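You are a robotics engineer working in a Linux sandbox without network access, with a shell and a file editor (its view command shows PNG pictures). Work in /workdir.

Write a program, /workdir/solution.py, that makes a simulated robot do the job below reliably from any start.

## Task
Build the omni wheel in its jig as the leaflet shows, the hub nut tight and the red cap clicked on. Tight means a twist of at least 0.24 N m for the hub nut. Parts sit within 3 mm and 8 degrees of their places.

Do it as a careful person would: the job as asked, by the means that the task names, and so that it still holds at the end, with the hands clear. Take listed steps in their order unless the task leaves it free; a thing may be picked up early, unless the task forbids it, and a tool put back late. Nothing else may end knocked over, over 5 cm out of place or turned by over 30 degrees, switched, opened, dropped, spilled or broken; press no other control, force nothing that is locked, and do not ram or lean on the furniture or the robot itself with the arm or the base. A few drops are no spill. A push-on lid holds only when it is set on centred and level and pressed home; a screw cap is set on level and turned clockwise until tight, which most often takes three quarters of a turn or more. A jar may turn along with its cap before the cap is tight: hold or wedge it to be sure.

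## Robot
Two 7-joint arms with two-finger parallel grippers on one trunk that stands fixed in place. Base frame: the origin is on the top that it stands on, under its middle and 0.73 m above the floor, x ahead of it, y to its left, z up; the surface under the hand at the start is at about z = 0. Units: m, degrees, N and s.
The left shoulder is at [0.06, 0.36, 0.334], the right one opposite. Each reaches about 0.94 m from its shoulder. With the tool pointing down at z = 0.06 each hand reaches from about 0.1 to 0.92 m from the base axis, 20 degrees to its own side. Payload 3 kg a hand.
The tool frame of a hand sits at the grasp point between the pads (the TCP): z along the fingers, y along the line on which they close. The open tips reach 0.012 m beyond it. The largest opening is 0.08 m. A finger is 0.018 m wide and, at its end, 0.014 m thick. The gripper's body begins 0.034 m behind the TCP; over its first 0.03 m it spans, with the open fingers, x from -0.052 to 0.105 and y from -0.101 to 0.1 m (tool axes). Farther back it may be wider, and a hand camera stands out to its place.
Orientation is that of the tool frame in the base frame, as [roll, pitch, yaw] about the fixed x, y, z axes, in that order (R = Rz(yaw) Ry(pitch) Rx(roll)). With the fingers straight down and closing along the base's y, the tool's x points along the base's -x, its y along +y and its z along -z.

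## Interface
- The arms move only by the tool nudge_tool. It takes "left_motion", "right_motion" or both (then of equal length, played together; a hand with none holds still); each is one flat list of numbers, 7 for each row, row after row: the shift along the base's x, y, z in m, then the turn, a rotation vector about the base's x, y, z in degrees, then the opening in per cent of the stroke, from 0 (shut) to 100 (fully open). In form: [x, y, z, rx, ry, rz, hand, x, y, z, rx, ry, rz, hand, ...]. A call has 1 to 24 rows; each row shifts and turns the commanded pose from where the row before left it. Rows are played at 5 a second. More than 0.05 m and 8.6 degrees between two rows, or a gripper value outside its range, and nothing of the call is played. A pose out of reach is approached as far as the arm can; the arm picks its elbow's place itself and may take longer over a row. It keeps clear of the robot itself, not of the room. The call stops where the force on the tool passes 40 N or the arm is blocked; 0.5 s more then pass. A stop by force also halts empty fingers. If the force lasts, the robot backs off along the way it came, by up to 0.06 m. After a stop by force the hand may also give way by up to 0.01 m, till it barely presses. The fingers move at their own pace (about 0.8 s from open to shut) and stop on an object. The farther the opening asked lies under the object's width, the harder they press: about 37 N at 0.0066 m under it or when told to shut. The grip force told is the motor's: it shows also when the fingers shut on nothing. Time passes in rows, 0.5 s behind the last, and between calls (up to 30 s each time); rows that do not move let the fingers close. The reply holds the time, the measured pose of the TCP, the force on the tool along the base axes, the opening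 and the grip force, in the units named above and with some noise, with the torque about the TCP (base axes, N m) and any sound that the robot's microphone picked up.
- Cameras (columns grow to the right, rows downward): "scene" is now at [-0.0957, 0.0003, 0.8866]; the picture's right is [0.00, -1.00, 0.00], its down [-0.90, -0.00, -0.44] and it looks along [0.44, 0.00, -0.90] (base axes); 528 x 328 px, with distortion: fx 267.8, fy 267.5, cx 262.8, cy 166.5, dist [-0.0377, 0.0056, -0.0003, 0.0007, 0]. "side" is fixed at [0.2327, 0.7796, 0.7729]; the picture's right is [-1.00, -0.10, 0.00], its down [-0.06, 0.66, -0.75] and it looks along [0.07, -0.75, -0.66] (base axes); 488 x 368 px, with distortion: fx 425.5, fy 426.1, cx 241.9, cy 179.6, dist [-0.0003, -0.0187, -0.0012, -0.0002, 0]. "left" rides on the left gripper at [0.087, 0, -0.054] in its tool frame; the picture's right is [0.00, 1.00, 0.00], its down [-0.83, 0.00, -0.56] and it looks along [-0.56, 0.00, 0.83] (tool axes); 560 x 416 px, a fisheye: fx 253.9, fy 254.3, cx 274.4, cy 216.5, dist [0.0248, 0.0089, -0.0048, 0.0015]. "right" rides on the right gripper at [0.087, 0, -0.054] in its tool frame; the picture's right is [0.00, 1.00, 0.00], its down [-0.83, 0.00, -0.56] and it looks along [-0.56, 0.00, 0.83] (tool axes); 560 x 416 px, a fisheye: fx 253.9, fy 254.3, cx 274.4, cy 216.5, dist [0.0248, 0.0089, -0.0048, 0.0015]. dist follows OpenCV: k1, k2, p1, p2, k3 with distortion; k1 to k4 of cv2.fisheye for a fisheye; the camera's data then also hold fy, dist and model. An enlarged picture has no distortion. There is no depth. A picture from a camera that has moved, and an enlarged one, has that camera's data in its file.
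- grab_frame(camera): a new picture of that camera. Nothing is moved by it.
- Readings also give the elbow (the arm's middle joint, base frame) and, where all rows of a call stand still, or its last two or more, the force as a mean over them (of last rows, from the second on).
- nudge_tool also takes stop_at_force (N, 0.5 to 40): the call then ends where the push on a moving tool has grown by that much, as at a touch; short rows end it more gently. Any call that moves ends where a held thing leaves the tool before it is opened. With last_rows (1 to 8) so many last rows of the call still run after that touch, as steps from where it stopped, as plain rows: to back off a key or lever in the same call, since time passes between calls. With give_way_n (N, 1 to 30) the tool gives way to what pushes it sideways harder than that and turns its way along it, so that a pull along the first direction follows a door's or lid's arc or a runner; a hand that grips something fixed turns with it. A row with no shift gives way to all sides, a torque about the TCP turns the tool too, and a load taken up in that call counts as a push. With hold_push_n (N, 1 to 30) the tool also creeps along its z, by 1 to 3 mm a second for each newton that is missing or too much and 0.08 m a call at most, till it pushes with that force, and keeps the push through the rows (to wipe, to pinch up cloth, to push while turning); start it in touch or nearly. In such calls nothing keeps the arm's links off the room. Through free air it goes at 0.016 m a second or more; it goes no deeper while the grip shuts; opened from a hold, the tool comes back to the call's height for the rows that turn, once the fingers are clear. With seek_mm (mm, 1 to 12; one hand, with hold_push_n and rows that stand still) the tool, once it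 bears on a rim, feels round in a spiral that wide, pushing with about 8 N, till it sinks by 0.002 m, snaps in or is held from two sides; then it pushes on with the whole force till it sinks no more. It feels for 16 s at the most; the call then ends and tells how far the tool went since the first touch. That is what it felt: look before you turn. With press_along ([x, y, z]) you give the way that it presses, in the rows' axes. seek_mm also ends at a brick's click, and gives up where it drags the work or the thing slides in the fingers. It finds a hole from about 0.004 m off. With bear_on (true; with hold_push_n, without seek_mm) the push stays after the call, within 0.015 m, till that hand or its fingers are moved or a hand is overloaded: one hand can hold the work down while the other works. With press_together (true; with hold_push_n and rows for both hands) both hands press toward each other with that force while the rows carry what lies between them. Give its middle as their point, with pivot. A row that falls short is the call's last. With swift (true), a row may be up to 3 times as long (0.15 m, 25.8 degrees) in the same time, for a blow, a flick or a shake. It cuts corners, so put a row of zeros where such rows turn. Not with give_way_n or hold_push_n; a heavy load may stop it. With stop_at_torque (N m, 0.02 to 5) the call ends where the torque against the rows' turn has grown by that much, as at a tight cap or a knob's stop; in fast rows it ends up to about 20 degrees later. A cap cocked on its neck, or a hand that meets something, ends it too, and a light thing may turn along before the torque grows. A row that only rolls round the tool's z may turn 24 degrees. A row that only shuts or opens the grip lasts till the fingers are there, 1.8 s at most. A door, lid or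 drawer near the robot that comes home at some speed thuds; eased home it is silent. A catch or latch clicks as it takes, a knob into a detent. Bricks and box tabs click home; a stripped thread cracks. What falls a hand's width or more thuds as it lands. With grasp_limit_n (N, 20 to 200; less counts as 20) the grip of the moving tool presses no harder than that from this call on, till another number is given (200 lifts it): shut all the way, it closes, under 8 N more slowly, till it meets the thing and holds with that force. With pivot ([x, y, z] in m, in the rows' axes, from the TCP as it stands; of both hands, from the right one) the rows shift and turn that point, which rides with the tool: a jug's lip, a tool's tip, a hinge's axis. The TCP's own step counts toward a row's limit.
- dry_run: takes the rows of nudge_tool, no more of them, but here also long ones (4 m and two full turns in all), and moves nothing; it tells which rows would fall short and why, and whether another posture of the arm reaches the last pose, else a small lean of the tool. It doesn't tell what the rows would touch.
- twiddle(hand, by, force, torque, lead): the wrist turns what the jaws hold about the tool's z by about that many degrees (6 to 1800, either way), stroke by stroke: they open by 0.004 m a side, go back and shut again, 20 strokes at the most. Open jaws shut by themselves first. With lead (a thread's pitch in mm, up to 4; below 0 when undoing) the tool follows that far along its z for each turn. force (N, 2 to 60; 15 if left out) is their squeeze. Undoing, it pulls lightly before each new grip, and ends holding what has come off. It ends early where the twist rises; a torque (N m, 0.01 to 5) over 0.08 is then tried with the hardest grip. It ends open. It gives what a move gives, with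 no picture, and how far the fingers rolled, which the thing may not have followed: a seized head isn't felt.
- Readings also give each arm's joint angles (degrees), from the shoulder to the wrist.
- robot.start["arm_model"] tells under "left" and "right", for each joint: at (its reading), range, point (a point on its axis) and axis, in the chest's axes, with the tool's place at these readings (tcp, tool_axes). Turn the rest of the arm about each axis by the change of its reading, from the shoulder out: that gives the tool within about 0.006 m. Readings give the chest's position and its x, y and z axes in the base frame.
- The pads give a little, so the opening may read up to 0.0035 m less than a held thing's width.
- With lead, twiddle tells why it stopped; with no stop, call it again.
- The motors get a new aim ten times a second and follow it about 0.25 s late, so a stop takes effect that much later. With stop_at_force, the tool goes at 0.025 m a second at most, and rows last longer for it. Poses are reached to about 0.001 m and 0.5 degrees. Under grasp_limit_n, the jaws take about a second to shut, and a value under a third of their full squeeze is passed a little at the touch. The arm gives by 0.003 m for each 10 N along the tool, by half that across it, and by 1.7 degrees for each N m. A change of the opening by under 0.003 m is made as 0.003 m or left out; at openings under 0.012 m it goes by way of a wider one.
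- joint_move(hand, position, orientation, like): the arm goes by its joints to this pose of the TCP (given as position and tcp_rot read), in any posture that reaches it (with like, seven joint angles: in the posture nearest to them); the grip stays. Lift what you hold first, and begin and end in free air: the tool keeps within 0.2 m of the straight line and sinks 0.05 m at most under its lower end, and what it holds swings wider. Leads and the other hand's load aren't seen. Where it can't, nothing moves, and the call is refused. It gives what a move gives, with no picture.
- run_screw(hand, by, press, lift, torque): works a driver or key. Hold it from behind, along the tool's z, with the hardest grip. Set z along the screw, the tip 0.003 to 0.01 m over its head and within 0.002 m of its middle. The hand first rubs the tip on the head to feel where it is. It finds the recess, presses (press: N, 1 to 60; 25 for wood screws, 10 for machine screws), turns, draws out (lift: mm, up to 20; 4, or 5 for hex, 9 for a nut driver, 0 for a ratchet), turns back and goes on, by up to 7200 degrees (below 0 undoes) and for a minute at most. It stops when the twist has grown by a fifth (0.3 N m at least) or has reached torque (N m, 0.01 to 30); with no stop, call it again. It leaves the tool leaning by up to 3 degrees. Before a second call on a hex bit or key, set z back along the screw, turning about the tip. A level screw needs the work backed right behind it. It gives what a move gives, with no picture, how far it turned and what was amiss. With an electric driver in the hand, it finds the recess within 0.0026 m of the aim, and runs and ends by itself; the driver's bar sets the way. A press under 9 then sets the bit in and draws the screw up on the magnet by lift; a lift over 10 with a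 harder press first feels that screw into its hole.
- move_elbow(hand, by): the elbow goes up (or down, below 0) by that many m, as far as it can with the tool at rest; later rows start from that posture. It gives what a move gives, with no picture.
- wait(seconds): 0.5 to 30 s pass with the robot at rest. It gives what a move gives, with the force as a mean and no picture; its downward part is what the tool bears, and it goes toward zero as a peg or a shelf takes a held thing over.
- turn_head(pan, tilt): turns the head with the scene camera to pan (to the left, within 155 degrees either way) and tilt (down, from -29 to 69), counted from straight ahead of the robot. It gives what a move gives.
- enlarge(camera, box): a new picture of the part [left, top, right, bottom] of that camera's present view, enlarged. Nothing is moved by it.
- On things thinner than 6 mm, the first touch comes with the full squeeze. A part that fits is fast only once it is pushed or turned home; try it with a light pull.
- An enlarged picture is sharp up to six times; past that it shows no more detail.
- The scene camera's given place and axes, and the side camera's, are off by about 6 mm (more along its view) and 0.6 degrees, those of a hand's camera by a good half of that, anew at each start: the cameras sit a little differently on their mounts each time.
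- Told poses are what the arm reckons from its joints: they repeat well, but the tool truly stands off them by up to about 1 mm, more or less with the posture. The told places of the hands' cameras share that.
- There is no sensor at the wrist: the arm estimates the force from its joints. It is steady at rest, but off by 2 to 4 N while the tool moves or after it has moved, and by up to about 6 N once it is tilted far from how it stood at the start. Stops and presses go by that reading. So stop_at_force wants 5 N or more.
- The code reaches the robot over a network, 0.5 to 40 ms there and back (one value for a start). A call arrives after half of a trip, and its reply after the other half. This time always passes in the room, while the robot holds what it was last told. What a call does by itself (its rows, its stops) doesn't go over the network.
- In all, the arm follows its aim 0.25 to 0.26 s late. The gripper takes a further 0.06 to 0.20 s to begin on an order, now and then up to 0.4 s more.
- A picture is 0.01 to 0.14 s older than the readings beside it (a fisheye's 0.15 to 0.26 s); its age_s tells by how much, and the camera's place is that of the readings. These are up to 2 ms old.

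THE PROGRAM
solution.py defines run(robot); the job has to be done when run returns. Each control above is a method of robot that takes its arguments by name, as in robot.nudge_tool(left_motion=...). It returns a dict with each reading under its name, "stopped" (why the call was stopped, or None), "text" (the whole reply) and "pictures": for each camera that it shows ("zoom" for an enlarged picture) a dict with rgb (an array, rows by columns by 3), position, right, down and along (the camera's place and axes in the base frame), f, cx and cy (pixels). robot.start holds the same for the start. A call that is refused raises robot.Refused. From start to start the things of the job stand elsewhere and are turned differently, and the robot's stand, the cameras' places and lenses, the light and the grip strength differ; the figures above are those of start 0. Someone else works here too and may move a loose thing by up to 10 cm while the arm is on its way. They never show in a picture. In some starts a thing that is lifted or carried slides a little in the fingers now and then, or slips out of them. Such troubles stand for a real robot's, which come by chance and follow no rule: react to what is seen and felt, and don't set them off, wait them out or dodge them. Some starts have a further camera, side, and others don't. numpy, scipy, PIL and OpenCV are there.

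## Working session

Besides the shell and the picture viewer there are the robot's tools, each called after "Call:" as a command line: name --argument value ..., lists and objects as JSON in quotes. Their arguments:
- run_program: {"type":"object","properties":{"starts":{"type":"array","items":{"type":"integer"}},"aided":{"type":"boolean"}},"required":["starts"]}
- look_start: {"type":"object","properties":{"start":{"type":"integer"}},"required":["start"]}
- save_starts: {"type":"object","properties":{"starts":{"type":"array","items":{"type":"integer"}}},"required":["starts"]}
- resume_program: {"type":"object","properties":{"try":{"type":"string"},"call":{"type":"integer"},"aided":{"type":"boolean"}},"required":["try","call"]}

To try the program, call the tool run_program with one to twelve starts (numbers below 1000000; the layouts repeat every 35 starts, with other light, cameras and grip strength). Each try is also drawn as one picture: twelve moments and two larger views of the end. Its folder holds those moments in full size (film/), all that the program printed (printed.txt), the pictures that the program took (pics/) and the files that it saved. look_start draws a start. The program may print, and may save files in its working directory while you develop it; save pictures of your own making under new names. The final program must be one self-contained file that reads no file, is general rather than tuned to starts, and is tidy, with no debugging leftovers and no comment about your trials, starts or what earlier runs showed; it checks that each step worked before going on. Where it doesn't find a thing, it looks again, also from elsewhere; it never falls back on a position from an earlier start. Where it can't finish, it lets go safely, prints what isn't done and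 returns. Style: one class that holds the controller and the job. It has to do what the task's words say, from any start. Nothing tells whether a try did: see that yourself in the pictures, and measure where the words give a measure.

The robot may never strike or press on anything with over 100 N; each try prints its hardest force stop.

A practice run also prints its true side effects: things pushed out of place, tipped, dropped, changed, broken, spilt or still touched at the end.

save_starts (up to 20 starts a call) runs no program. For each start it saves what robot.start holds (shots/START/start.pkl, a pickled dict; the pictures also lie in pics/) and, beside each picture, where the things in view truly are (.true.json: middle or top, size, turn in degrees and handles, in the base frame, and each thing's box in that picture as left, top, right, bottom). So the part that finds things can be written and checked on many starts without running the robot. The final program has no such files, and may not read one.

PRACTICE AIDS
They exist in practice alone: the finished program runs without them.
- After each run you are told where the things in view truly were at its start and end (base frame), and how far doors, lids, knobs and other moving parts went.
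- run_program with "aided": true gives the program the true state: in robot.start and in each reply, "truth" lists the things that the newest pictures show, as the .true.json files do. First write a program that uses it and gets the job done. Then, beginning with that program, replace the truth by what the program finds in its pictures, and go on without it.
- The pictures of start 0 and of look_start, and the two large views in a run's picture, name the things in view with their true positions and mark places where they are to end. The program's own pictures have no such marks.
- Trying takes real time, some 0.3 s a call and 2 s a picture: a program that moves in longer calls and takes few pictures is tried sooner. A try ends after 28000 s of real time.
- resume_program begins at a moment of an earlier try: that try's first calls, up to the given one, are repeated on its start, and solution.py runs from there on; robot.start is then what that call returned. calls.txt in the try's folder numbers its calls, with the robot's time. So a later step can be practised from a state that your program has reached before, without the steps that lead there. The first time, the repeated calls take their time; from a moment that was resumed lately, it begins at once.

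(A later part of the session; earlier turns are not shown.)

Call:
run_program --starts '[313,314,315,316,317,318,319,320,321,322,323,324]'

```text
start 313: the program ran to its end; ended at 779 s after 550 calls; force stops 0; side effects: none; picture: runs/042_start313/film.png
truly, at the start (base frame, m): wheel hub middle [0.531, -0.243, 0.046], turned 95.0 degrees; roller carrier middle [0.121, 0.01, 0.008], turned -180.0 degrees; wheel roller middle [0.227, -0.096, 0.02], turned -109.0 degrees; wheel roller middle [0.21, -0.145, 0.02], turned -109.0 degrees; wheel roller middle [0.193, -0.194, 0.02], turned -109.0 degrees; wheel roller middle [0.176, -0.243, 0.02], turned -109.0 degrees; carrier cover middle [0.375, 0.18, 0.01], turned -90.0 degrees; roller carrier middle [0.221, 0.305, 0.008], turned 38.0 degrees; wheel roller middle [0.299, -0.121, 0.02], turned -109.0 degrees; wheel roller middle [0.282, -0.17, 0.02], turned -109.0 degrees; wheel roller middle [0.265, -0.219, 0.02], turned -109.0 degrees; wheel roller middle [0.248, -0.268, 0.02], turned -109.0 degrees; carrier cover middle [0.433, 0.355, 0.01], turned 72.0 degrees; hub nut middle [0.427, 0.084, 0.011], turned -177.0 degrees; hub cap middle [0.411, -0.122, 0.007], turned 16.0 degrees; wheel leaflet middle [0.575, 0.039, 0.133], turned -92.0 degrees
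truly, at the end (base frame, m): wheel hub middle [0.33, 0.0, 0.054], turned 89.0 degrees; roller carrier middle [0.33, 0.0, 0.026], turned -180.0 degrees; wheel roller middle [0.372, 0.0, 0.031], turned 0.0 degrees; wheel roller middle [0.33, 0.041, 0.031], turned -90.0 degrees; wheel roller middle [0.301, 0.03, 0.066], turned -46.0 degrees; wheel roller middle [0.36, -0.03, 0.066], turned 134.0 degrees; carrier cover middle [0.33, 0.0, 0.044], turned -90.0 degrees; roller carrier middle [0.33, 0.0, 0.062], turned -46.0 degrees; wheel roller middle [0.288, 0.0, 0.031], turned 0.0 degrees; wheel roller middle [0.33, -0.042, 0.031], turned -90.0 degrees; wheel roller middle [0.36, 0.029, 0.066], turned -136.0 degrees; wheel roller middle [0.301, -0.03, 0.066], turned -136.0 degrees; carrier cover middle [0.33, 0.0, 0.08], turned 44.0 degrees; hub nut middle [0.33, 0.0, 0.1], turned 140.0 degrees; hub cap middle [0.33, 0.0, 0.11], turned 17.0 degrees
The wheel is built; the nut bore a twist of 0.38 N m.

start 314: the program ran to its end; ended at 791 s after 533 calls; force stops 0; side effects: none; picture: runs/042_start314/film.png
truly, at the start (base frame, m): wheel hub middle [0.45, 0.069, 0.046], turned 96.0 degrees; roller carrier middle [0.118, 0.143, 0.008], turned 94.0 degrees; wheel roller middle [0.211, -0.13, 0.02], turned -113.0 degrees; wheel roller middle [0.191, -0.178, 0.02], turned -113.0 degrees; wheel roller middle [0.17, -0.226, 0.02], turned -113.0 degrees; wheel roller middle [0.15, -0.274, 0.02], turned -113.0 degrees; carrier cover middle [0.402, 0.226, 0.01], turned -88.0 degrees; roller carrier middle [0.244, 0.354, 0.008], turned 124.0 degrees; wheel roller middle [0.281, -0.16, 0.02], turned -113.0 degrees; wheel roller middle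 [0.261, -0.208, 0.02], turned -113.0 degrees; wheel roller middle [0.24, -0.256, 0.02], turned -113.0 degrees; wheel roller middle [0.22, -0.303, 0.02], turned -113.0 degrees; carrier cover middle [0.413, 0.38, 0.01], turned -28.0 degrees; hub nut middle [0.209, 0.106, 0.011], turned 8.0 degrees; hub cap middle [0.357, -0.315, 0.007], turned 83.0 degrees; wheel leaflet middle [0.606, -0.04, 0.133], turned -91.0 degrees
truly, at the end (base frame, m): wheel hub middle [0.33, 0.0, 0.054], turned 90.0 degrees; roller carrier middle [0.33, 0.0, 0.026], turned 89.0 degrees; wheel roller middle [0.33, 0.042, 0.031], turned -91.0 degrees; wheel roller middle [0.33, -0.042, 0.031], turned -90.0 degrees; wheel roller middle [0.301, -0.03, 0.066], turned -134.0 degrees; wheel roller middle [0.359, 0.03, 0.066], turned -134.0 degrees; carrier cover middle [0.33, 0.0, 0.044], turned -91.0 degrees; roller carrier middle [0.33, 0.0, 0.062], turned 46.0 degrees; wheel roller middle [0.372, 0.0, 0.031], turned -1.0 degrees; wheel roller middle [0.288, 0.001, 0.031], turned 179.0 degrees; wheel roller middle [0.3, 0.029, 0.066], turned -44.0 degrees; wheel roller middle [0.36, -0.029, 0.066], turned 136.0 degrees; carrier cover middle [0.33, 0.0, 0.08], turned -44.0 degrees; hub nut middle [0.33, 0.0, 0.1], turned -30.0 degrees; hub cap middle [0.33, 0.0, 0.11], turned 98.0 degrees
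The wheel is built; the nut bore a twist of 0.47 N m.

start 315: the program ran to its end; ended at 1049 s after 761 calls; force stops 0; side effects: none; picture: runs/042_start315/film.png
truly, at the start (base frame, m): wheel hub middle [0.284, -0.353, 0.046], turned -147.0 degrees; roller carrier middle [0.174, 0.083, 0.008], turned -142.0 degrees; wheel roller middle [0.145, -0.107, 0.02], turned -61.0 degrees; wheel roller middle [0.17, -0.153, 0.02], turned -61.0 degrees; wheel roller middle [0.195, -0.199, 0.02], turned -61.0 degrees; wheel roller middle [0.22, -0.244, 0.02], turned -61.0 degrees; carrier cover middle [0.331, 0.131, 0.01], turned -104.0 degrees; roller carrier middle [0.269, 0.277, 0.008], turned -58.0 degrees; wheel roller middle [0.212, -0.071, 0.02], turned -61.0 degrees; wheel roller middle [0.237, -0.117, 0.02], turned -61.0 degrees; wheel roller middle [0.262, -0.162, 0.02], turned -61.0 degrees; wheel roller middle [0.287, -0.208, 0.02], turned -61.0 degrees; carrier cover middle [0.529, 0.32, 0.01], turned -109.0 degrees; hub nut middle [0.489, -0.351, 0.011], turned -76.0 degrees; hub cap middle [0.43, -0.284, 0.007], turned 52.0 degrees; wheel leaflet middle [0.618, -0.02, 0.133], turned -85.0 degrees
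truly, at the end (base frame, m): wheel hub middle [0.33, 0.0, 0.054], turned -91.0 degrees; roller carrier middle [0.33, 0.0, 0.026], turned 89.0 degrees; wheel roller middle [0.301, 0.03, 0.066], turned -45.0 degrees; wheel roller middle [0.359, 0.03, 0.066], turned 45.0 degrees; wheel roller middle [0.301, -0.029, 0.066], turned -135.0 degrees; wheel roller middle [0.359, -0.029, 0.066], turned 135.0 degrees; carrier cover middle [0.33, 0.0, 0.044], turned -91.0 degrees; roller carrier middle [0.33, 0.0, 0.062], turned -45.0 degrees; wheel roller middle [0.33, -0.042, 0.031], turned 89.0 degrees; wheel roller middle [0.33, 0.042, 0.031], turned -91.0 degrees; wheel roller middle [0.372, 0.0, 0.031], turned 0.0 degrees; wheel roller middle [0.289, 0.0, 0.031], turned 179.0 degrees; carrier cover middle [0.33, 0.0, 0.08], turned -135.0 degrees; hub nut middle [0.33, 0.0, 0.1], turned -53.0 degrees; hub cap middle [0.33, 0.0, 0.11], turned 98.0 degrees
truly, parts that move: second right window handle turns from 0 (shut) to 90 (open) degrees: 0 at the start, 0 to 0 on the way, 0 at the end; second left window handle turns from 0 (shut) to 90 (open) degrees: 0 at the start, 0 to 0 on the way, 0 at the end
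The wheel is built; the nut bore a twist of 0.47 N m.

start 316: the program ran to its end; ended at 848 s after 582 calls; force stops 0; side effects: none; picture: runs/042_start316/film.png
truly, at the start (base frame, m): wheel hub middle [0.447, 0.006, 0.046], turned -115.0 degrees; roller carrier middle [0.148, 0.099, 0.008], turned -43.0 degrees; wheel roller middle [0.246, -0.038, 0.02], turned -93.0 degrees; wheel roller middle [0.244, -0.09, 0.02], turned -93.0 degrees; wheel roller middle [0.241, -0.142, 0.02], turned -93.0 degrees; wheel roller middle [0.239, -0.194, 0.02], turned -93.0 degrees; carrier cover middle [0.387, 0.258, 0.01], turned -55.0 degrees; roller carrier middle [0.207, 0.317, 0.008], turned 136.0 degrees; wheel roller middle [0.322, -0.042, 0.02], turned -93.0 degrees; wheel roller middle [0.32, -0.093, 0.02], turned -93.0 degrees; wheel roller middle [0.317, -0.145, 0.02], turned -93.0 degrees; wheel roller middle [0.315, -0.197, 0.02], turned -93.0 degrees; carrier cover middle [0.355, 0.457, 0.01], turned 1.0 degrees; hub nut middle [0.094, -0.196, 0.011], turned -52.0 degrees; hub cap middle [0.445, -0.289, 0.007], turned 114.0 degrees; wheel leaflet middle [0.621, 0.148, 0.133], turned -84.0 degrees
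truly, at the end (base frame, m): wheel hub middle [0.33, 0.1, 0.054], turned -90.0 degrees; roller carrier middle [0.33, 0.1, 0.026], turned -91.0 degrees; wheel roller middle [0.372, 0.099, 0.031], turned -1.0 degrees; wheel roller middle [0.36, 0.13, 0.066], turned -136.0 degrees; wheel roller middle [0.3, 0.071, 0.066], turned -136.0 degrees; wheel roller middle [0.359, 0.071, 0.066], turned -46.0 degrees; carrier cover middle [0.33, 0.1, 0.044], turned -90.0 degrees; roller carrier middle [0.33, 0.101, 0.062], turned 134.0 degrees; wheel roller middle [0.287, 0.1, 0.031], turned -1.0 degrees; wheel roller middle [0.329, 0.058, 0.031], turned -91.0 degrees; wheel roller middle [0.33, 0.142, 0.031], turned -91.0 degrees; wheel roller middle [0.301, 0.13, 0.066], turned -46.0 degrees; carrier cover middle [0.33, 0.1, 0.08], turned -46.0 degrees; hub nut middle [0.33, 0.1, 0.1], turned -73.0 degrees; hub cap middle [0.33, 0.1, 0.11], turned 129.0 degrees
truly, parts that move: second right window handle turns from 0 (shut) to 90 (open) degrees: 0 at the start, 0 to 0 on the way, 0 at the end
The wheel is built; the nut bore a twist of 0.49 N m.

start 317: the program ran to its end; ended at 832 s after 581 calls; force stops 0; side effects: none; picture: runs/042_start317/film.png
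truly, at the start (base frame, m): wheel hub middle [0.741, -0.075, 0.046], turned -75.0 degrees; roller carrier middle [0.194, -0.222, 0.008], turned -7.0 degrees; wheel roller middle [0.523, -0.099, 0.02], turned 4.0 degrees; wheel roller middle [0.575, -0.095, 0.02], turned 4.0 degrees; wheel roller middle [0.627, -0.092, 0.02], turned 4.0 degrees; wheel roller middle [0.679, -0.089, 0.02], turned 4.0 degrees; carrier cover middle [0.155, 0.005, 0.01], turned -173.0 degrees; roller carrier middle [0.011, -0.169, 0.008], turned 8.0 degrees; wheel roller middle [0.518, -0.023, 0.02], turned 4.0 degrees; wheel roller middle [0.57, -0.019, 0.02], turned 4.0 degrees; wheel roller middle [0.622, -0.016, 0.02], turned 4.0 degrees; wheel roller middle [0.674, -0.013, 0.02], turned 4.0 degrees; carrier cover middle [0.08, 0.164, 0.01], turned 18.0 degrees; hub nut middle [0.662, 0.103, 0.011], turned 17.0 degrees; hub cap middle [0.332, -0.195, 0.007], turned 176.0 degrees; wheel leaflet middle [0.422, 0.278, 0.133], turned -4.0 degrees
truly, at the end (base frame, m): wheel hub middle [0.35, -0.02, 0.054], turned -91.0 degrees; roller carrier middle [0.35, -0.02, 0.026], turned 0.0 degrees; wheel roller middle [0.309, -0.02, 0.031], turned 180.0 degrees; wheel roller middle [0.35, 0.022, 0.031], turned 90.0 degrees; wheel roller middle [0.379, -0.05, 0.066], turned -45.0 degrees; wheel roller middle [0.321, 0.009, 0.066], turned -45.0 degrees; carrier cover middle [0.35, -0.02, 0.044], turned 180.0 degrees; roller carrier middle [0.35, -0.02, 0.062], turned 135.0 degrees; wheel roller middle [0.35, -0.062, 0.031], turned -90.0 degrees; wheel roller middle [0.392, -0.02, 0.031], turned 0.0 degrees; wheel roller middle [0.321, -0.05, 0.066], turned 45.0 degrees; wheel roller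 middle [0.38, 0.009, 0.066], turned 45.0 degrees; carrier cover middle [0.35, -0.02, 0.08], turned -45.0 degrees; hub nut middle [0.35, -0.02, 0.1], turned 5.0 degrees; hub cap middle [0.35, -0.02, 0.11], turned -169.0 degrees
The wheel is built; the nut bore a twist of 0.51 N m.

start 318: the program ran to its end; ended at 898 s after 616 calls; force stops 0; side effects: none; picture: runs/042_start318/film.png
truly, at the start (base frame, m): wheel hub middle [0.303, -0.471, 0.046], turned 101.0 degrees; roller carrier middle [0.196, -0.02, 0.008], turned -151.0 degrees; wheel roller middle [0.26, -0.23, 0.02], turned -93.0 degrees; wheel roller middle [0.257, -0.282, 0.02], turned -93.0 degrees; wheel roller middle [0.254, -0.334, 0.02], turned -93.0 degrees; wheel roller middle [0.251, -0.386, 0.02], turned -93.0 degrees; carrier cover middle [0.335, 0.052, 0.01], turned -1.0 degrees; roller carrier middle [0.158, 0.227, 0.008], turned -154.0 degrees; wheel roller middle [0.335, -0.234, 0.02], turned -93.0 degrees; wheel roller middle [0.332, -0.286, 0.02], turned -93.0 degrees; wheel roller middle [0.33, -0.338, 0.02], turned -93.0 degrees; wheel roller middle [0.327, -0.39, 0.02], turned -93.0 degrees; carrier cover middle [0.44, 0.208, 0.01], turned 127.0 degrees; hub nut middle [0.148, -0.24, 0.011], turned 6.0 degrees; hub cap middle [0.451, -0.394, 0.007], turned -10.0 degrees; wheel leaflet middle [0.626, -0.117, 0.133], turned -87.0 degrees
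truly, at the end (base frame, m): wheel hub middle [0.33, -0.1, 0.054], turned 180.0 degrees; roller carrier middle [0.33, -0.1, 0.026], turned -178.0 degrees; wheel roller middle [0.288, -0.101, 0.031], turned -178.0 degrees; wheel roller middle [0.3, -0.071, 0.066], turned -45.0 degrees; wheel roller middle [0.301, -0.131, 0.066], turned -135.0 degrees; wheel roller middle [0.36, -0.129, 0.066], turned -45.0 degrees; carrier cover middle [0.33, -0.1, 0.044], turned 2.0 degrees; roller carrier middle [0.33, -0.1, 0.062], turned 135.0 degrees; wheel roller middle [0.329, -0.058, 0.031], turned -88.0 degrees; wheel roller middle [0.331, -0.142, 0.031], turned -88.0 degrees; wheel roller middle [0.372, -0.099, 0.031], turned 2.0 degrees; wheel roller middle [0.36, -0.07, 0.066], turned -135.0 degrees; carrier cover middle [0.33, -0.1, 0.08], turned 136.0 degrees; hub nut middle [0.33, -0.1, 0.1], turned 14.0 degrees; hub cap middle [0.33, -0.1, 0.11], turned 25.0 degrees
The wheel is built; the nut bore a twist of 0.45 N m.

start 319: the program ran to its end; ended at 867 s after 607 calls; force stops 0; side effects: none; picture: runs/042_start319/film.png
truly, at the start (base frame, m): wheel hub middle [0.131, -0.245, 0.046], turned 166.0 degrees; roller carrier middle [0.182, 0.109, 0.008], turned -166.0 degrees; wheel roller middle [0.278, -0.305, 0.02], turned -103.0 degrees; wheel roller middle [0.266, -0.355, 0.02], turned -103.0 degrees; wheel roller middle [0.254, -0.406, 0.02], turned -103.0 degrees; wheel roller middle [0.242, -0.456, 0.02], turned -103.0 degrees; carrier cover middle [0.341, 0.06, 0.01], turned -168.0 degrees; roller carrier middle [0.217, 0.251, 0.008], turned 24.0 degrees; wheel roller middle [0.352, -0.322, 0.02], turned -103.0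 degrees; wheel roller middle [0.34, -0.373, 0.02], turned -103.0 degrees; wheel roller middle [0.328, -0.423, 0.02], turned -103.0 degrees; wheel roller middle [0.316, -0.474, 0.02], turned -103.0 degrees; carrier cover middle [0.376, 0.206, 0.01], turned 152.0 degrees; hub nut middle [0.16, -0.155, 0.011], turned -156.0 degrees; hub cap middle [0.415, -0.376, 0.007], turned -91.0 degrees; wheel leaflet middle [0.588, -0.151, 0.133], turned -86.0 degrees
truly, at the end (base frame, m): wheel hub middle [0.28, -0.15, 0.054], turned 179.0 degrees; roller carrier middle [0.28, -0.15, 0.026], turned 91.0 degrees; wheel roller middle [0.282, -0.192, 0.031], turned -89.0 degrees; wheel roller middle [0.279, -0.108, 0.031], turned -89.0 degrees; wheel roller middle [0.31, -0.18, 0.066], turned 134.0 degrees; wheel roller middle [0.251, -0.121, 0.066], turned 134.0 degrees; carrier cover middle [0.28, -0.15, 0.044], turned -179.0 degrees; roller carrier middle [0.28, -0.15, 0.062], turned -46.0 degrees; wheel roller middle [0.238, -0.151, 0.031], turned -178.0 degrees; wheel roller middle [0.322, -0.149, 0.031], turned 2.0 degrees; wheel roller middle [0.31, -0.121, 0.066], turned -136.0 degrees; wheel roller middle [0.25, -0.179, 0.066], turned 44.0 degrees; carrier cover middle [0.28, -0.15, 0.08], turned 134.0 degrees; hub nut middle [0.28, -0.15, 0.1], turned -166.0 degrees; hub cap middle [0.28, -0.15, 0.11], turned -77.0 degrees
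truly, parts that move: second left window handle turns from 0 (shut) to 90 (open) degrees: 0 at the start, 0 to 0 on the way, 0 at the end
The wheel is built; the nut bore a twist of 0.49 N m.

start 320: the program ran to its end; ended at 774 s after 522 calls; force stops 0; side effects: none; picture: runs/042_start320/film.png
truly, at the start (base frame, m): wheel hub middle [0.449, 0.018, 0.046], turned -12.0 degrees; roller carrier middle [0.138, 0.113, 0.008], turned 28.0 degrees; wheel roller middle [0.133, -0.009, 0.02], turned -87.0 degrees; wheel roller middle [0.135, -0.061, 0.02], turned -87.0 degrees; wheel roller middle [0.138, -0.113, 0.02], turned -87.0 degrees; wheel roller middle [0.14, -0.165, 0.02], turned -87.0 degrees; carrier cover middle [0.416, 0.156, 0.01], turned 166.0 degrees; roller carrier middle [0.27, 0.312, 0.008], turned 12.0 degrees; wheel roller middle [0.209, -0.005, 0.02], turned -87.0 degrees; wheel roller middle [0.211, -0.057, 0.02], turned -87.0 degrees; wheel roller middle [0.214, -0.109, 0.02], turned -87.0 degrees; wheel roller middle [0.216, -0.161, 0.02], turned -87.0 degrees; carrier cover middle [0.485, 0.39, 0.01], turned 108.0 degrees; hub nut middle [0.437, -0.315, 0.011], turned 115.0 degrees; hub cap middle [0.35, -0.244, 0.007], turned 115.0 degrees; wheel leaflet middle [0.62, 0.074, 0.133], turned -85.0 degrees
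truly, at the end (base frame, m): wheel hub middle [0.33, 0.0, 0.054], turned -1.0 degrees; roller carrier middle [0.33, 0.0, 0.026], turned -1.0 degrees; wheel roller middle [0.359, -0.029, 0.066], turned -46.0 degrees; wheel roller middle [0.301, -0.029, 0.066], turned -136.0 degrees; wheel roller middle [0.301, 0.03, 0.066], turned -46.0 degrees; wheel roller middle [0.36, 0.029, 0.066], turned -136.0 degrees; carrier cover middle [0.33, 0.0, 0.044], turned 179.0 degrees; roller carrier middle [0.33, 0.0, 0.062], turned -46.0 degrees; wheel roller middle [0.372, 0.0, 0.031], turned 179.0 degrees; wheel roller middle [0.332, 0.042, 0.031], turned -91.0 degrees; wheel roller middle [0.33, -0.041, 0.031], turned -91.0 degrees; wheel roller middle [0.289, 0.001, 0.031], turned 179.0 degrees; carrier cover middle [0.33, 0.0, 0.08], turned 44.0 degrees; hub nut middle [0.33, 0.0, 0.1], turned 92.0 degrees; hub cap middle [0.33, 0.0, 0.11], turned 130.0 degrees
The wheel is built; the nut bore a twist of 0.65 N m.

start 321: the program ran to its end; ended at 1651 s after 1135 calls; force stops 0; side effects: none; picture: runs/042_start321/film.png
truly, at the start (base frame, m): wheel hub middle [0.112, -0.231, 0.046], turned -14.0 degrees; roller carrier middle [0.233, 0.09, 0.008], turned 83.0 degrees; wheel roller middle [0.297, -0.215, 0.02], turned -91.0 degrees; wheel roller middle [0.296, -0.267, 0.02], turned -91.0 degrees; wheel roller middle [0.295, -0.319, 0.02], turned -91.0 degrees; wheel roller middle [0.293, -0.371, 0.02], turned -91.0 degrees; carrier cover middle [0.387, 0.03, 0.01], turned -89.0 degrees; roller carrier middle [0.259, 0.241, 0.008], turned 87.0 degrees; wheel roller middle [0.373, -0.217, 0.02], turned -91.0 degrees; wheel roller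 middle [0.372, -0.269, 0.02], turned -91.0 degrees; wheel roller middle [0.371, -0.321, 0.02], turned -91.0 degrees; wheel roller middle [0.369, -0.373, 0.02], turned -91.0 degrees; carrier cover middle [0.457, 0.3, 0.01], turned 12.0 degrees; hub nut middle [0.186, -0.349, 0.011], turned -88.0 degrees; hub cap middle [0.438, -0.412, 0.007], turned -4.0 degrees; wheel leaflet middle [0.578, -0.111, 0.133], turned -90.0 degrees
truly, at the end (base frame, m): wheel hub middle [0.33, -0.1, 0.054], turned 0.0 degrees; roller carrier middle [0.33, -0.1, 0.026], turned 91.0 degrees; wheel roller middle [0.361, -0.13, 0.067], turned -45.0 degrees; wheel roller middle [0.331, -0.142, 0.031], turned -89.0 degrees; wheel roller middle [0.36, -0.071, 0.067], turned -135.0 degrees; wheel roller middle [0.3, -0.071, 0.067], turned -45.0 degrees; carrier cover middle [0.331, -0.1, 0.044], turned -89.0 degrees; roller carrier middle [0.33, -0.1, 0.062], turned 45.0 degrees; wheel roller middle [0.33, -0.058, 0.031], turned -89.0 degrees; wheel roller middle [0.289, -0.101, 0.031], turned -179.0 degrees; wheel roller middle [0.372, -0.1, 0.031], turned 1.0 degrees; wheel roller middle [0.301, -0.13, 0.067], turned -135.0 degrees; carrier cover middle [0.33, -0.101, 0.08], turned -45.0 degrees; hub nut middle [0.186, -0.349, 0.011], turned -88.0 degrees; hub cap middle [0.438, -0.412, 0.007], turned -4.0 degrees
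Setback: no hand reaches the nut.
Setback: no hand reaches the nut.
Setback: no hand reaches the nut.
Setback: no hand reaches the nut.
Not done: nut, cap.

start 322: the program ran to its end; ended at 769 s after 522 calls; force stops 0; side effects: none; picture: runs/042_start322/film.png
truly, at the start (base frame, m): wheel hub middle [0.476, -0.412, 0.046], turned -72.0 degrees; roller carrier middle [0.139, 0.007, 0.008], turned 54.0 degrees; wheel roller middle [0.281, -0.235, 0.02], turned -95.0 degrees; wheel roller middle [0.276, -0.287, 0.02], turned -95.0 degrees; wheel roller middle [0.272, -0.339, 0.02], turned -95.0 degrees; wheel roller middle [0.268, -0.39, 0.02], turned -95.0 degrees; carrier cover middle [0.086, 0.161, 0.01], turned 50.0 degrees; roller carrier middle [0.379, 0.061, 0.008], turned 176.0 degrees; wheel roller middle [0.356, -0.241, 0.02], turned -95.0 degrees; wheel roller middle [0.352, -0.293, 0.02], turned -95.0 degrees; wheel roller middle [0.348, -0.345, 0.02], turned -95.0 degrees; wheel roller middle [0.344, -0.397, 0.02], turned -95.0 degrees; carrier cover middle [0.372, 0.236, 0.01], turned 169.0 degrees; hub nut middle [0.473, -0.062, 0.011], turned -44.0 degrees; hub cap middle [0.441, -0.348, 0.007], turned 120.0 degrees; wheel leaflet middle [0.645, -0.1, 0.133], turned -87.0 degrees
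truly, at the end (base frame, m): wheel hub middle [0.33, -0.1, 0.054], turned -1.0 degrees; roller carrier middle [0.33, -0.1, 0.026], turned 1.0 degrees; wheel roller middle [0.288, -0.1, 0.031], turned -179.0 degrees; wheel roller middle [0.372, -0.099, 0.031], turned 1.0 degrees; wheel roller middle [0.36, -0.07, 0.066], turned -136.0 degrees; wheel roller middle [0.3, -0.129, 0.066], turned -136.0 degrees; carrier cover middle [0.33, -0.1, 0.044], turned 1.0 degrees; roller carrier middle [0.33, -0.1, 0.062], turned 134.0 degrees; wheel roller middle [0.33, -0.058, 0.031], turned -89.0 degrees; wheel roller middle [0.331, -0.141, 0.031], turned -89.0 degrees; wheel roller middle [0.359, -0.129, 0.066], turned -46.0 degrees; wheel roller middle [0.301, -0.07, 0.066], turned 134.0 degrees; carrier cover middle [0.33, -0.1, 0.08], turned 134.0 degrees; hub nut middle [0.33, -0.1, 0.1], turned -81.0 degrees; hub cap middle [0.33, -0.1, 0.11], turned 166.0 degrees
The wheel is built; the nut bore a twist of 0.50 N m.

start 323: the program ran to its end; ended at 843 s after 590 calls; force stops 0; side effects: none; picture: runs/042_start323/film.png
truly, at the start (base frame, m): wheel hub middle [0.138, -0.053, 0.046], turned 13.0 degrees; roller carrier middle [0.186, 0.097, 0.008], turned -174.0 degrees; wheel roller middle [0.275, -0.177, 0.02], turned -113.0 degrees; wheel roller middle [0.255, -0.225, 0.02], turned -113.0 degrees; wheel roller middle [0.235, -0.273, 0.02], turned -113.0 degrees; wheel roller middle [0.214, -0.32, 0.02], turned -113.0 degrees; carrier cover middle [0.374, 0.092, 0.01], turned 141.0 degrees; roller carrier middle [0.04, 0.17, 0.008], turned 24.0 degrees; wheel roller middle [0.345, -0.206, 0.02], turned -113.0 degrees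; wheel roller middle [0.325, -0.254, 0.02], turned -113.0 degrees; wheel roller middle [0.304, -0.302, 0.02], turned -113.0 degrees; wheel roller middle [0.284, -0.35, 0.02], turned -113.0 degrees; carrier cover middle [0.27, 0.321, 0.01], turned -128.0 degrees; hub nut middle [0.433, -0.073, 0.011], turned -150.0 degrees; hub cap middle [0.274, -0.504, 0.007], turned -43.0 degrees; wheel leaflet middle [0.59, -0.039, 0.133], turned -90.0 degrees
truly, at the end (base frame, m): wheel hub middle [0.28, -0.05, 0.054], turned -1.0 degrees; roller carrier middle [0.28, -0.05, 0.026], turned 179.0 degrees; wheel roller middle [0.281, -0.009, 0.031], turned -91.0 degrees; wheel roller middle [0.322, -0.051, 0.031], turned -1.0 degrees; wheel roller middle [0.25, -0.078, 0.066], turned -136.0 degrees; wheel roller middle [0.309, -0.08, 0.066], turned 134.0 degrees; carrier cover middle [0.28, -0.05, 0.044], turned 89.0 degrees; roller carrier middle [0.28, -0.05, 0.062], turned 44.0 degrees; wheel roller middle [0.239, -0.05, 0.031], turned 179.0 degrees; wheel roller middle [0.279, -0.092, 0.031], turned -91.0 degrees; wheel roller middle [0.31, -0.02, 0.066], turned -136.0 degrees; wheel roller middle [0.251, -0.019, 0.066], turned -46.0 degrees; carrier cover middle [0.28, -0.05, 0.08], turned -136.0 degrees; hub nut middle [0.28, -0.05, 0.1], turned -153.0 degrees; hub cap middle [0.28, -0.05, 0.11], turned -90.0 degrees
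truly, parts that move: second left window handle turns from 0 (shut) to 90 (open) degrees: 0 at the start, 0 to 0 on the way, 0 at the end; second right window handle turns from 0 (shut) to 90 (open) degrees: 0 at the start, 0 to 0 on the way, 0 at the end
The wheel is built; the nut bore a twist of 0.47 N m.

start 324: the program ran to its end; ended at 786 s after 522 calls; force stops 0; side effects: none; picture: runs/042_start324/film.png
truly, at the start (base frame, m): wheel hub middle [0.432, -0.216, 0.046], turned -108.0 degrees; roller carrier middle [0.139, 0.152, 0.008], turned 139.0 degrees; wheel roller middle [0.16, -0.043, 0.02], turned -100.0 degrees; wheel roller middle [0.151, -0.094, 0.02], turned -100.0 degrees; wheel roller middle [0.143, -0.145, 0.02], turned -100.0 degrees; wheel roller middle [0.134, -0.197, 0.02], turned -100.0 degrees; carrier cover middle [0.364, 0.259, 0.01], turned 146.0 degrees; roller carrier middle [0.221, 0.496, 0.008], turned 135.0 degrees; wheel roller middle [0.235, -0.055, 0.02], turned -100.0 degrees; wheel roller middle [0.226, -0.107, 0.02], turned -100.0 degrees; wheel roller middle [0.218, -0.158, 0.02], turned -100.0 degrees; wheel roller middle [0.209, -0.209, 0.02], turned -100.0 degrees; carrier cover middle [0.38, 0.41, 0.01], turned -162.0 degrees; hub nut middle [0.358, -0.219, 0.011], turned 29.0 degrees; hub cap middle [0.352, -0.041, 0.007], turned -112.0 degrees; wheel leaflet middle [0.607, 0.086, 0.133], turned -93.0 degrees
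truly, at the end (base frame, m): wheel hub middle [0.33, 0.1, 0.054], turned -90.0 degrees; roller carrier middle [0.33, 0.1, 0.026], turned 92.0 degrees; wheel roller middle [0.301, 0.07, 0.066], turned -135.0 degrees; wheel roller middle [0.332, 0.059, 0.031], turned -88.0 degrees; wheel roller middle [0.359, 0.131, 0.066], turned -134.0 degrees; wheel roller middle [0.3, 0.129, 0.066], turned 136.0 degrees; carrier cover middle [0.33, 0.1, 0.044], turned -179.0 degrees; roller carrier middle [0.33, 0.1, 0.062], turned -134.0 degrees; wheel roller middle [0.372, 0.101, 0.031], turned -178.0 degrees; wheel roller middle [0.329, 0.142, 0.031], turned -88.0 degrees; wheel roller middle [0.288, 0.098, 0.031], turned -178.0 degrees; wheel roller middle [0.36, 0.071, 0.066], turned -44.0 degrees; carrier cover middle [0.33, 0.1, 0.08], turned 136.0 degrees; hub nut middle [0.33, 0.1, 0.1], turned 15.0 degrees; hub cap middle [0.33, 0.1, 0.11], turned -97.0 degrees
The wheel is built; the nut bore a twist of 0.51 N m.
```

```bash
cd /workdir && awk '/STEP nut/{f=1} f' runs/042_start321/log.txt | grep -vE '^ +(File|~|self|action|way|raise|if)' | cut -c1-330 | head -70; ls runs/042_start321/state*; ls -d runs/*start{6,41,76,111,146,181,216,251,286}
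```

```text
 527.6 STEP nut
 527.6 pick nut right (188.3 -346.8 28.3 | -180.0 -64.0 -134.4) [27.7 9.9 0.1 163.9 -17.1 69.9 -2] 12.62
 540.2      dry run: right hand would fall short: row 1, 2, 3, 4, 5 (row 1: the arm would meet the robot's body; short by 0.006 m and 0.0 degrees; no clear posture reaches the last pose from here; it does with the tool turned by [-9.0, 21.0, -19.0] degrees about the base axes)
 540.2 pick nut right (188.4 -353.8 28.3 | 180.0 -64.0 135.6) [-23.3 9.4 0.1 165.1 20.3 69.2 2.1] 12.93
 547.9      dry run: right hand would fall short: row 1, 2, 3, 4, 5 (row 1: the arm would meet the robot's body; short by 0.006 m and 0.0 degrees; no clear posture reaches the last pose from here; it does with the tool turned by [-9.0, 9.0, 27.0] degrees about the base axes)
 547.9 pick nut left (184.8 -350.3 16.4 | -180.0 20.0 0.6) [52.9 57.7 32.1 77.3 -9.1 55.9 -101] 13.66
 555.6      via left (337.5 -245.8 112.2 | -161.1 13.3 36.3)
 564.3      dry run: left hand would fall short: row 6 (row 6: the arm would meet the robot's body; short by 0.019 m and 0.0 degrees; no clear posture reaches the last pose from here; it does with the tool turned by [-10.0, 10.0, 4.0] degrees about the base axes)
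 564.3 pick nut left (184.8 -350.3 16.4 | -180.0 20.0 15.6) [49.9 56 34.2 83.6 -10.6 47.4 -86] 14.00
 571.1      dry run: left hand would fall short: row 6 (row 6: the arm would meet the robot's body; short by 0.02 m and 0.0 degrees; no clear posture reaches the last pose from here; it does with the tool turned by [-4.0, 14.0, 0.0] degrees about the base axes)
 571.1 pick nut left (188.3 -346.8 28.3 | -180.0 -64.0 -134.4) [55.8 48.3 18.2 95.9 83 44.6 43] 14.08
 571.1      via left (523.6 -112.2 313.9 | -138.6 -1.1 149.9)
 580.4      dry run: left hand would fall short: row 1, 2, 3, 4, 5 (row 1: the arm would meet the robot's body; short by 0.006 m and 0.0 degrees; no clear posture reaches the last pose from here; it does with the tool turned by [-9.0, 21.0, -19.0] degrees about the base axes)
 580.4 pick nut left (184.8 -350.3 16.4 | 180.0 20.0 30.6) [52.3 52.2 30 89.3 -5.9 38.5 -74] 14.62
 580.4      via left (304.8 -328.4 219.4 | -134.0 1.6 120.3)
 587.5      refused left [39.9 43 28.5 84.4 32.4 58.1 -17.2] [51.4 40 31.1 89.9 -0.2 48.7 -74] it found no way there; nothing moved
 587.5      via left (184.8 -350.3 220.0 | 180.0 20.0 30.6)
 589.6      refused left [50.9 38.3 31.9 89 -0.1 51.4 -73.5] [51.4 40 31.1 89.9 -0.2 48.7 -74] it found no way there; nothing moved
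 589.6      via left (184.8 -350.3 220.0 | 180.0 20.0 30.6)
 590.4      refused left [50.9 38.4 31.9 89 -0.1 51.4 -73.3] [51.4 40 31.1 89.9 -0.2 48.7 -74] it found no way there; nothing moved
 590.4      via left (184.8 -350.4 221.0 | -179.9 19.9 30.5)
 591.1      refused left [50.9 38.3 31.9 89 -0.1 51.5 -73.3] [51.4 40 31.1 89.9 -0.2 48.7 -74] it found no way there; nothing moved
 591.1      via left (184.8 -350.3 220.0 | -179.9 19.9 30.7)
 591.9      refused left [50.9 38.4 31.9 89 -0.1 51.4 -73.3] [51.4 40 31.1 89.9 -0.2 48.7 -74] it found no way there; nothing moved
 591.9      via left (184.7 -350.0 220.8 | -179.7 19.8 30.7)
 592.7      refused left [50.9 38.4 31.9 89 -0.1 51.4 -73.3] [51.4 40 31.1 89.9 -0.2 48.7 -74] it found no way there; nothing moved
 592.7      via left (184.7 -350.0 220.8 | -179.7 19.8 30.7)
 593.5      refused left [50.9 38.4 31.9 89 -0.1 51.4 -73.3] [51.4 40 31.1 89.9 -0.2 48.7 -74] it found no way there; nothing moved
 593.5      via left (184.8 -350.3 220.0 | 180.0 20.0 30.6)
 594.4      refused left [50.9 38.4 31.9 89 -0.1 51.4 -73.3] [51.4 40 31.1 89.9 -0.2 48.7 -74] it found no way there; nothing moved
 594.4      via left (184.7 -350.2 219.9 | -179.7 19.9 30.7) (184.8 -350.3 220.0 | 180.0 20.0 30.6)
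 595.9      refused left [50.9 38.4 31.9 89 -0.1 51.4 -73.3] [51.4 40 31.1 89.9 -0.2 48.7 -74] it found no way there; nothing moved
 595.9      NO WAY left [50.9 38.4 31.9 89 -0.1 51.4 -73.3] [51.4 40 31.1 89.9 -0.2 48.7 -74]
 595.9 pick nut left (184.8 -350.3 16.4 | -180.0 20.0 -14.4) [53.8 61.3 34 70.2 -13.4 64.7 -113] 14.29
 602.5      dry run: left hand would fall short: row 6 (row 6: the arm would meet the robot's body; short by 0.02 m and 0.0 degrees; no clear posture reaches the last pose from here; it does with the tool turned by [-7.0, 13.0, 4.0] degrees about the base axes)
 602.5 pick nut left (184.8 -350.3 16.4 | -180.0 20.0 -29.4) [55.7 65 35.3 62.6 -17.8 73.1 -125.4] 14.61
 608.6      dry run: left hand would fall short: row 2, 3, 4, 5, 6, 7 (row 2: the arm would meet the other arm; short by 0.005 m and 0.0 degrees; no clear posture reaches the last pose from here; it does with the tool turned by [-25.0, 14.0, 10.0] degrees about the base axes)
 608.6 pick nut right (187.3 -346.0 28.3 | -180.0 -64.0 -119.4) [35.1 8.7 1 166.4 -23.7 68.5 -2] 15.00
 608.6      via left (314.9 300.4 283.2 | -131.3 -40.8 91.9)
 625.1      dry run: right hand would fall short: row 1, 2, 3, 4, 5 (row 1: the arm would meet the robot's body; short by 0.006 m and 0.0 degrees; no clear posture reaches the last pose from here)
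 625.1 pick nut left (184.8 -350.3 16.8 | -180.0 -45.0 -134.4) [38.9 56.8 43.4 99.4 24 18.8 85] 15.25
 638.6      dry run: left hand would fall short: row 2, 3, 4, 5, 6, 7 (row 2: the arm would meet the robot's body; short by 0.004 m and 0.0 degrees; no clear posture reaches the last pose from here)
 638.6 pick nut right (187.4 -354.6 28.3 | 180.0 -64.0 120.6) [-22.9 8.1 -8.2 167.9 28.1 68.1 1] 15.61
 651.9      dry run: right hand would fall short: row 1, 2, 3, 4, 5 (row 1: the arm would meet the robot's body; short by 0.006 m and 0.0 degrees; no clear posture reaches the last pose from here)
 651.9 pick nut right (184.8 -350.3 16.2 | -180.0 -56.0 -134.4) [25.3 5.9 0.1 169 -19.1 60.8 -2] 15.68
 659.9      dry run: right hand would fall short: row 2, 3, 4, 5, 6, 7 (row 2: the arm would meet the robot's body; short by 0.005 m and 0.0 degrees; no clear posture reaches the last pose from here; it does with the tool turned by [12.0, 12.0, -25.0] degrees about the base axes)
 659.9 pick nut right (184.8 -350.3 16.2 | 180.0 -56.0 135.6) [-20.6 5.3 0.2 170.1 22.8 60.2 2.2] 16.57
 668.1      dry run: right hand would fall short: row 2, 3, 4, 5, 6, 7 (row 2: the arm would meet the robot's body; short by 0.005 m and 0.0 degrees; no clear posture reaches the last pose from here; it does with the tool turned by [-12.0, 12.0, 25.0] degrees about the base axes)
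 668.1 pick nut left (184.8 -350.3 16.2 | -180.0 -56.0 -134.4) [51.4 50.7 26.8 95.4 68.9 33.1 52] 16.60
 681.6      dry run: left hand would fall short: row 2, 3, 4, 5, 6 (row 2: the arm would meet the robot's body; short by 0.01 m and 0.0 degrees; no clear posture reaches the last pose from here)
 681.6 pick nut left (187.3 -346.0 28.3 | -180.0 -64.0 -119.4) [61.4 44.7 14.8 100.3 106.6 36.6 34] 16.26
 689.4      dry run: left hand would fall short: row 1, 2, 3, 4, 5 (row 1: the arm would meet the robot's body; short by 0.006 m and 0.0 degrees; no clear posture reaches the last pose from here)
 689.4 pick nut right (184.8 -350.3 16.4 | -180.0 20.0 0.6) [40 19.7 -44.7 161.6 -153.6 -27 -32] 17.28
 700.4      via right (578.1 -406.9 400.0 | -132.4 -16.6 -114.9)
 707.2      dry run: right hand would fall short: row 1, 2 (row 1: the arm would meet the robot's body; short by 0.004 m and 0.0 degrees; no clear posture reaches the last pose from here; it does with the tool turned by [-20.0, 21.0, 7.0] degrees about the base axes)
 707.2 pick nut right (184.8 -350.3 16.4 | -180.0 20.0 -29.4) [8.8 15.6 -25.8 162.9 -153.7 -25.1 -14] 17.17
 707.2      refused right [49 12.6 -51.5 162.1 -163.4 -31.1 -20.1] [11.5 8.3 -25.7 163.3 -162.5 -29.8 -2] it found no way there; nothing moved
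 707.2      via right (221.9 -239.2 114.4 | -168.0 7.1 19.3)
 714.2      refused right [51.4 5.4 -37.6 159.7 -148.6 -28 -34.2] [11.5 8.3 -25.7 163.3 -162.5 -29.8 -2] it found no way there; nothing moved
 714.2      via right (280.3 -316.5 105.9 | -172.1 3.2 -16.1)
 715.8      refused right [17.3 4.3 -23.9 158.5 -151.5 -21.7 -17.2] [11.5 8.3 -25.7 163.3 -162.5 -29.8 -2] it found no way there; nothing moved
 715.8      via right (348.5 -346.9 142.6 | -173.1 -13.8 -8.0)
 716.9      refused right [16.6 -4.7 -25.1 155.4 -160.1 -15.9 -20.3] [11.5 8.3 -25.7 163.3 -162.5 -29.8 -2] it found no way there; nothing moved
 716.9      via right (259.5 -380.5 67.2 | 178.6 -11.8 -10.8)
 718.1      refused right [13.4 0.4 -27 168.9 -160.8 1.2 -21.8] [11.5 8.3 -25.7 163.3 -162.5 -29.8 -2] it found no way there; nothing moved
 718.1      via right (375.6 -216.5 161.0 | -165.5 -17.0 -8.6)
 719.6      refused right [17.9 -3.5 -6.1 151.6 -146 -13.2 -13.9] [11.5 8.3 -25.7 163.3 -162.5 -29.8 -2] it found no way there; nothing moved
 719.6      via right (244.1 -280.3 116.9 | -170.6 9.3 2.0)
 720.8      refused right [3.4 4.7 1.3 157.9 -158.3 -27.8 -17] [11.5 8.3 -25.7 163.3 -162.5 -29.8 -2] it found no way there; nothing moved
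 720.8      via right (375.7 -216.9 160.1 | -165.6 -17.1 -8.5)
runs/042_start321/state_1102.7.pkl
runs/042_start321/state_123.0.pkl
runs/042_start321/state_1375.8.pkl
runs/042_start321/state_160.7.pkl
runs/042_start321/state_192.1.pkl
runs/042_start321/state_232.0.pkl
runs/042_start321/state_262.2.pkl
runs/042_start321/state_292.7.pkl
runs/042_start321/state_321.5.pkl
runs/042_start321/state_361.4.pkl
runs/042_start321/state_399.9.pkl
runs/042_start321/state_433.0.pkl
runs/042_start321/state_466.7.pkl
runs/042_start321/state_495.8.pkl
runs/042_start321/state_527.6.pkl
runs/042_start321/state_72.3.pkl
runs/042_start321/state_818.3.pkl
runs/019_start6
runs/024_start111
runs/030_start146
runs/032_start181
runs/033_start216
runs/036_start251ls: cannot access 'runs/*start41': No such file or directory
ls: cannot access 'runs/*start76': No such file or directory
ls: cannot access 'runs/*start286': No such file or directory
```

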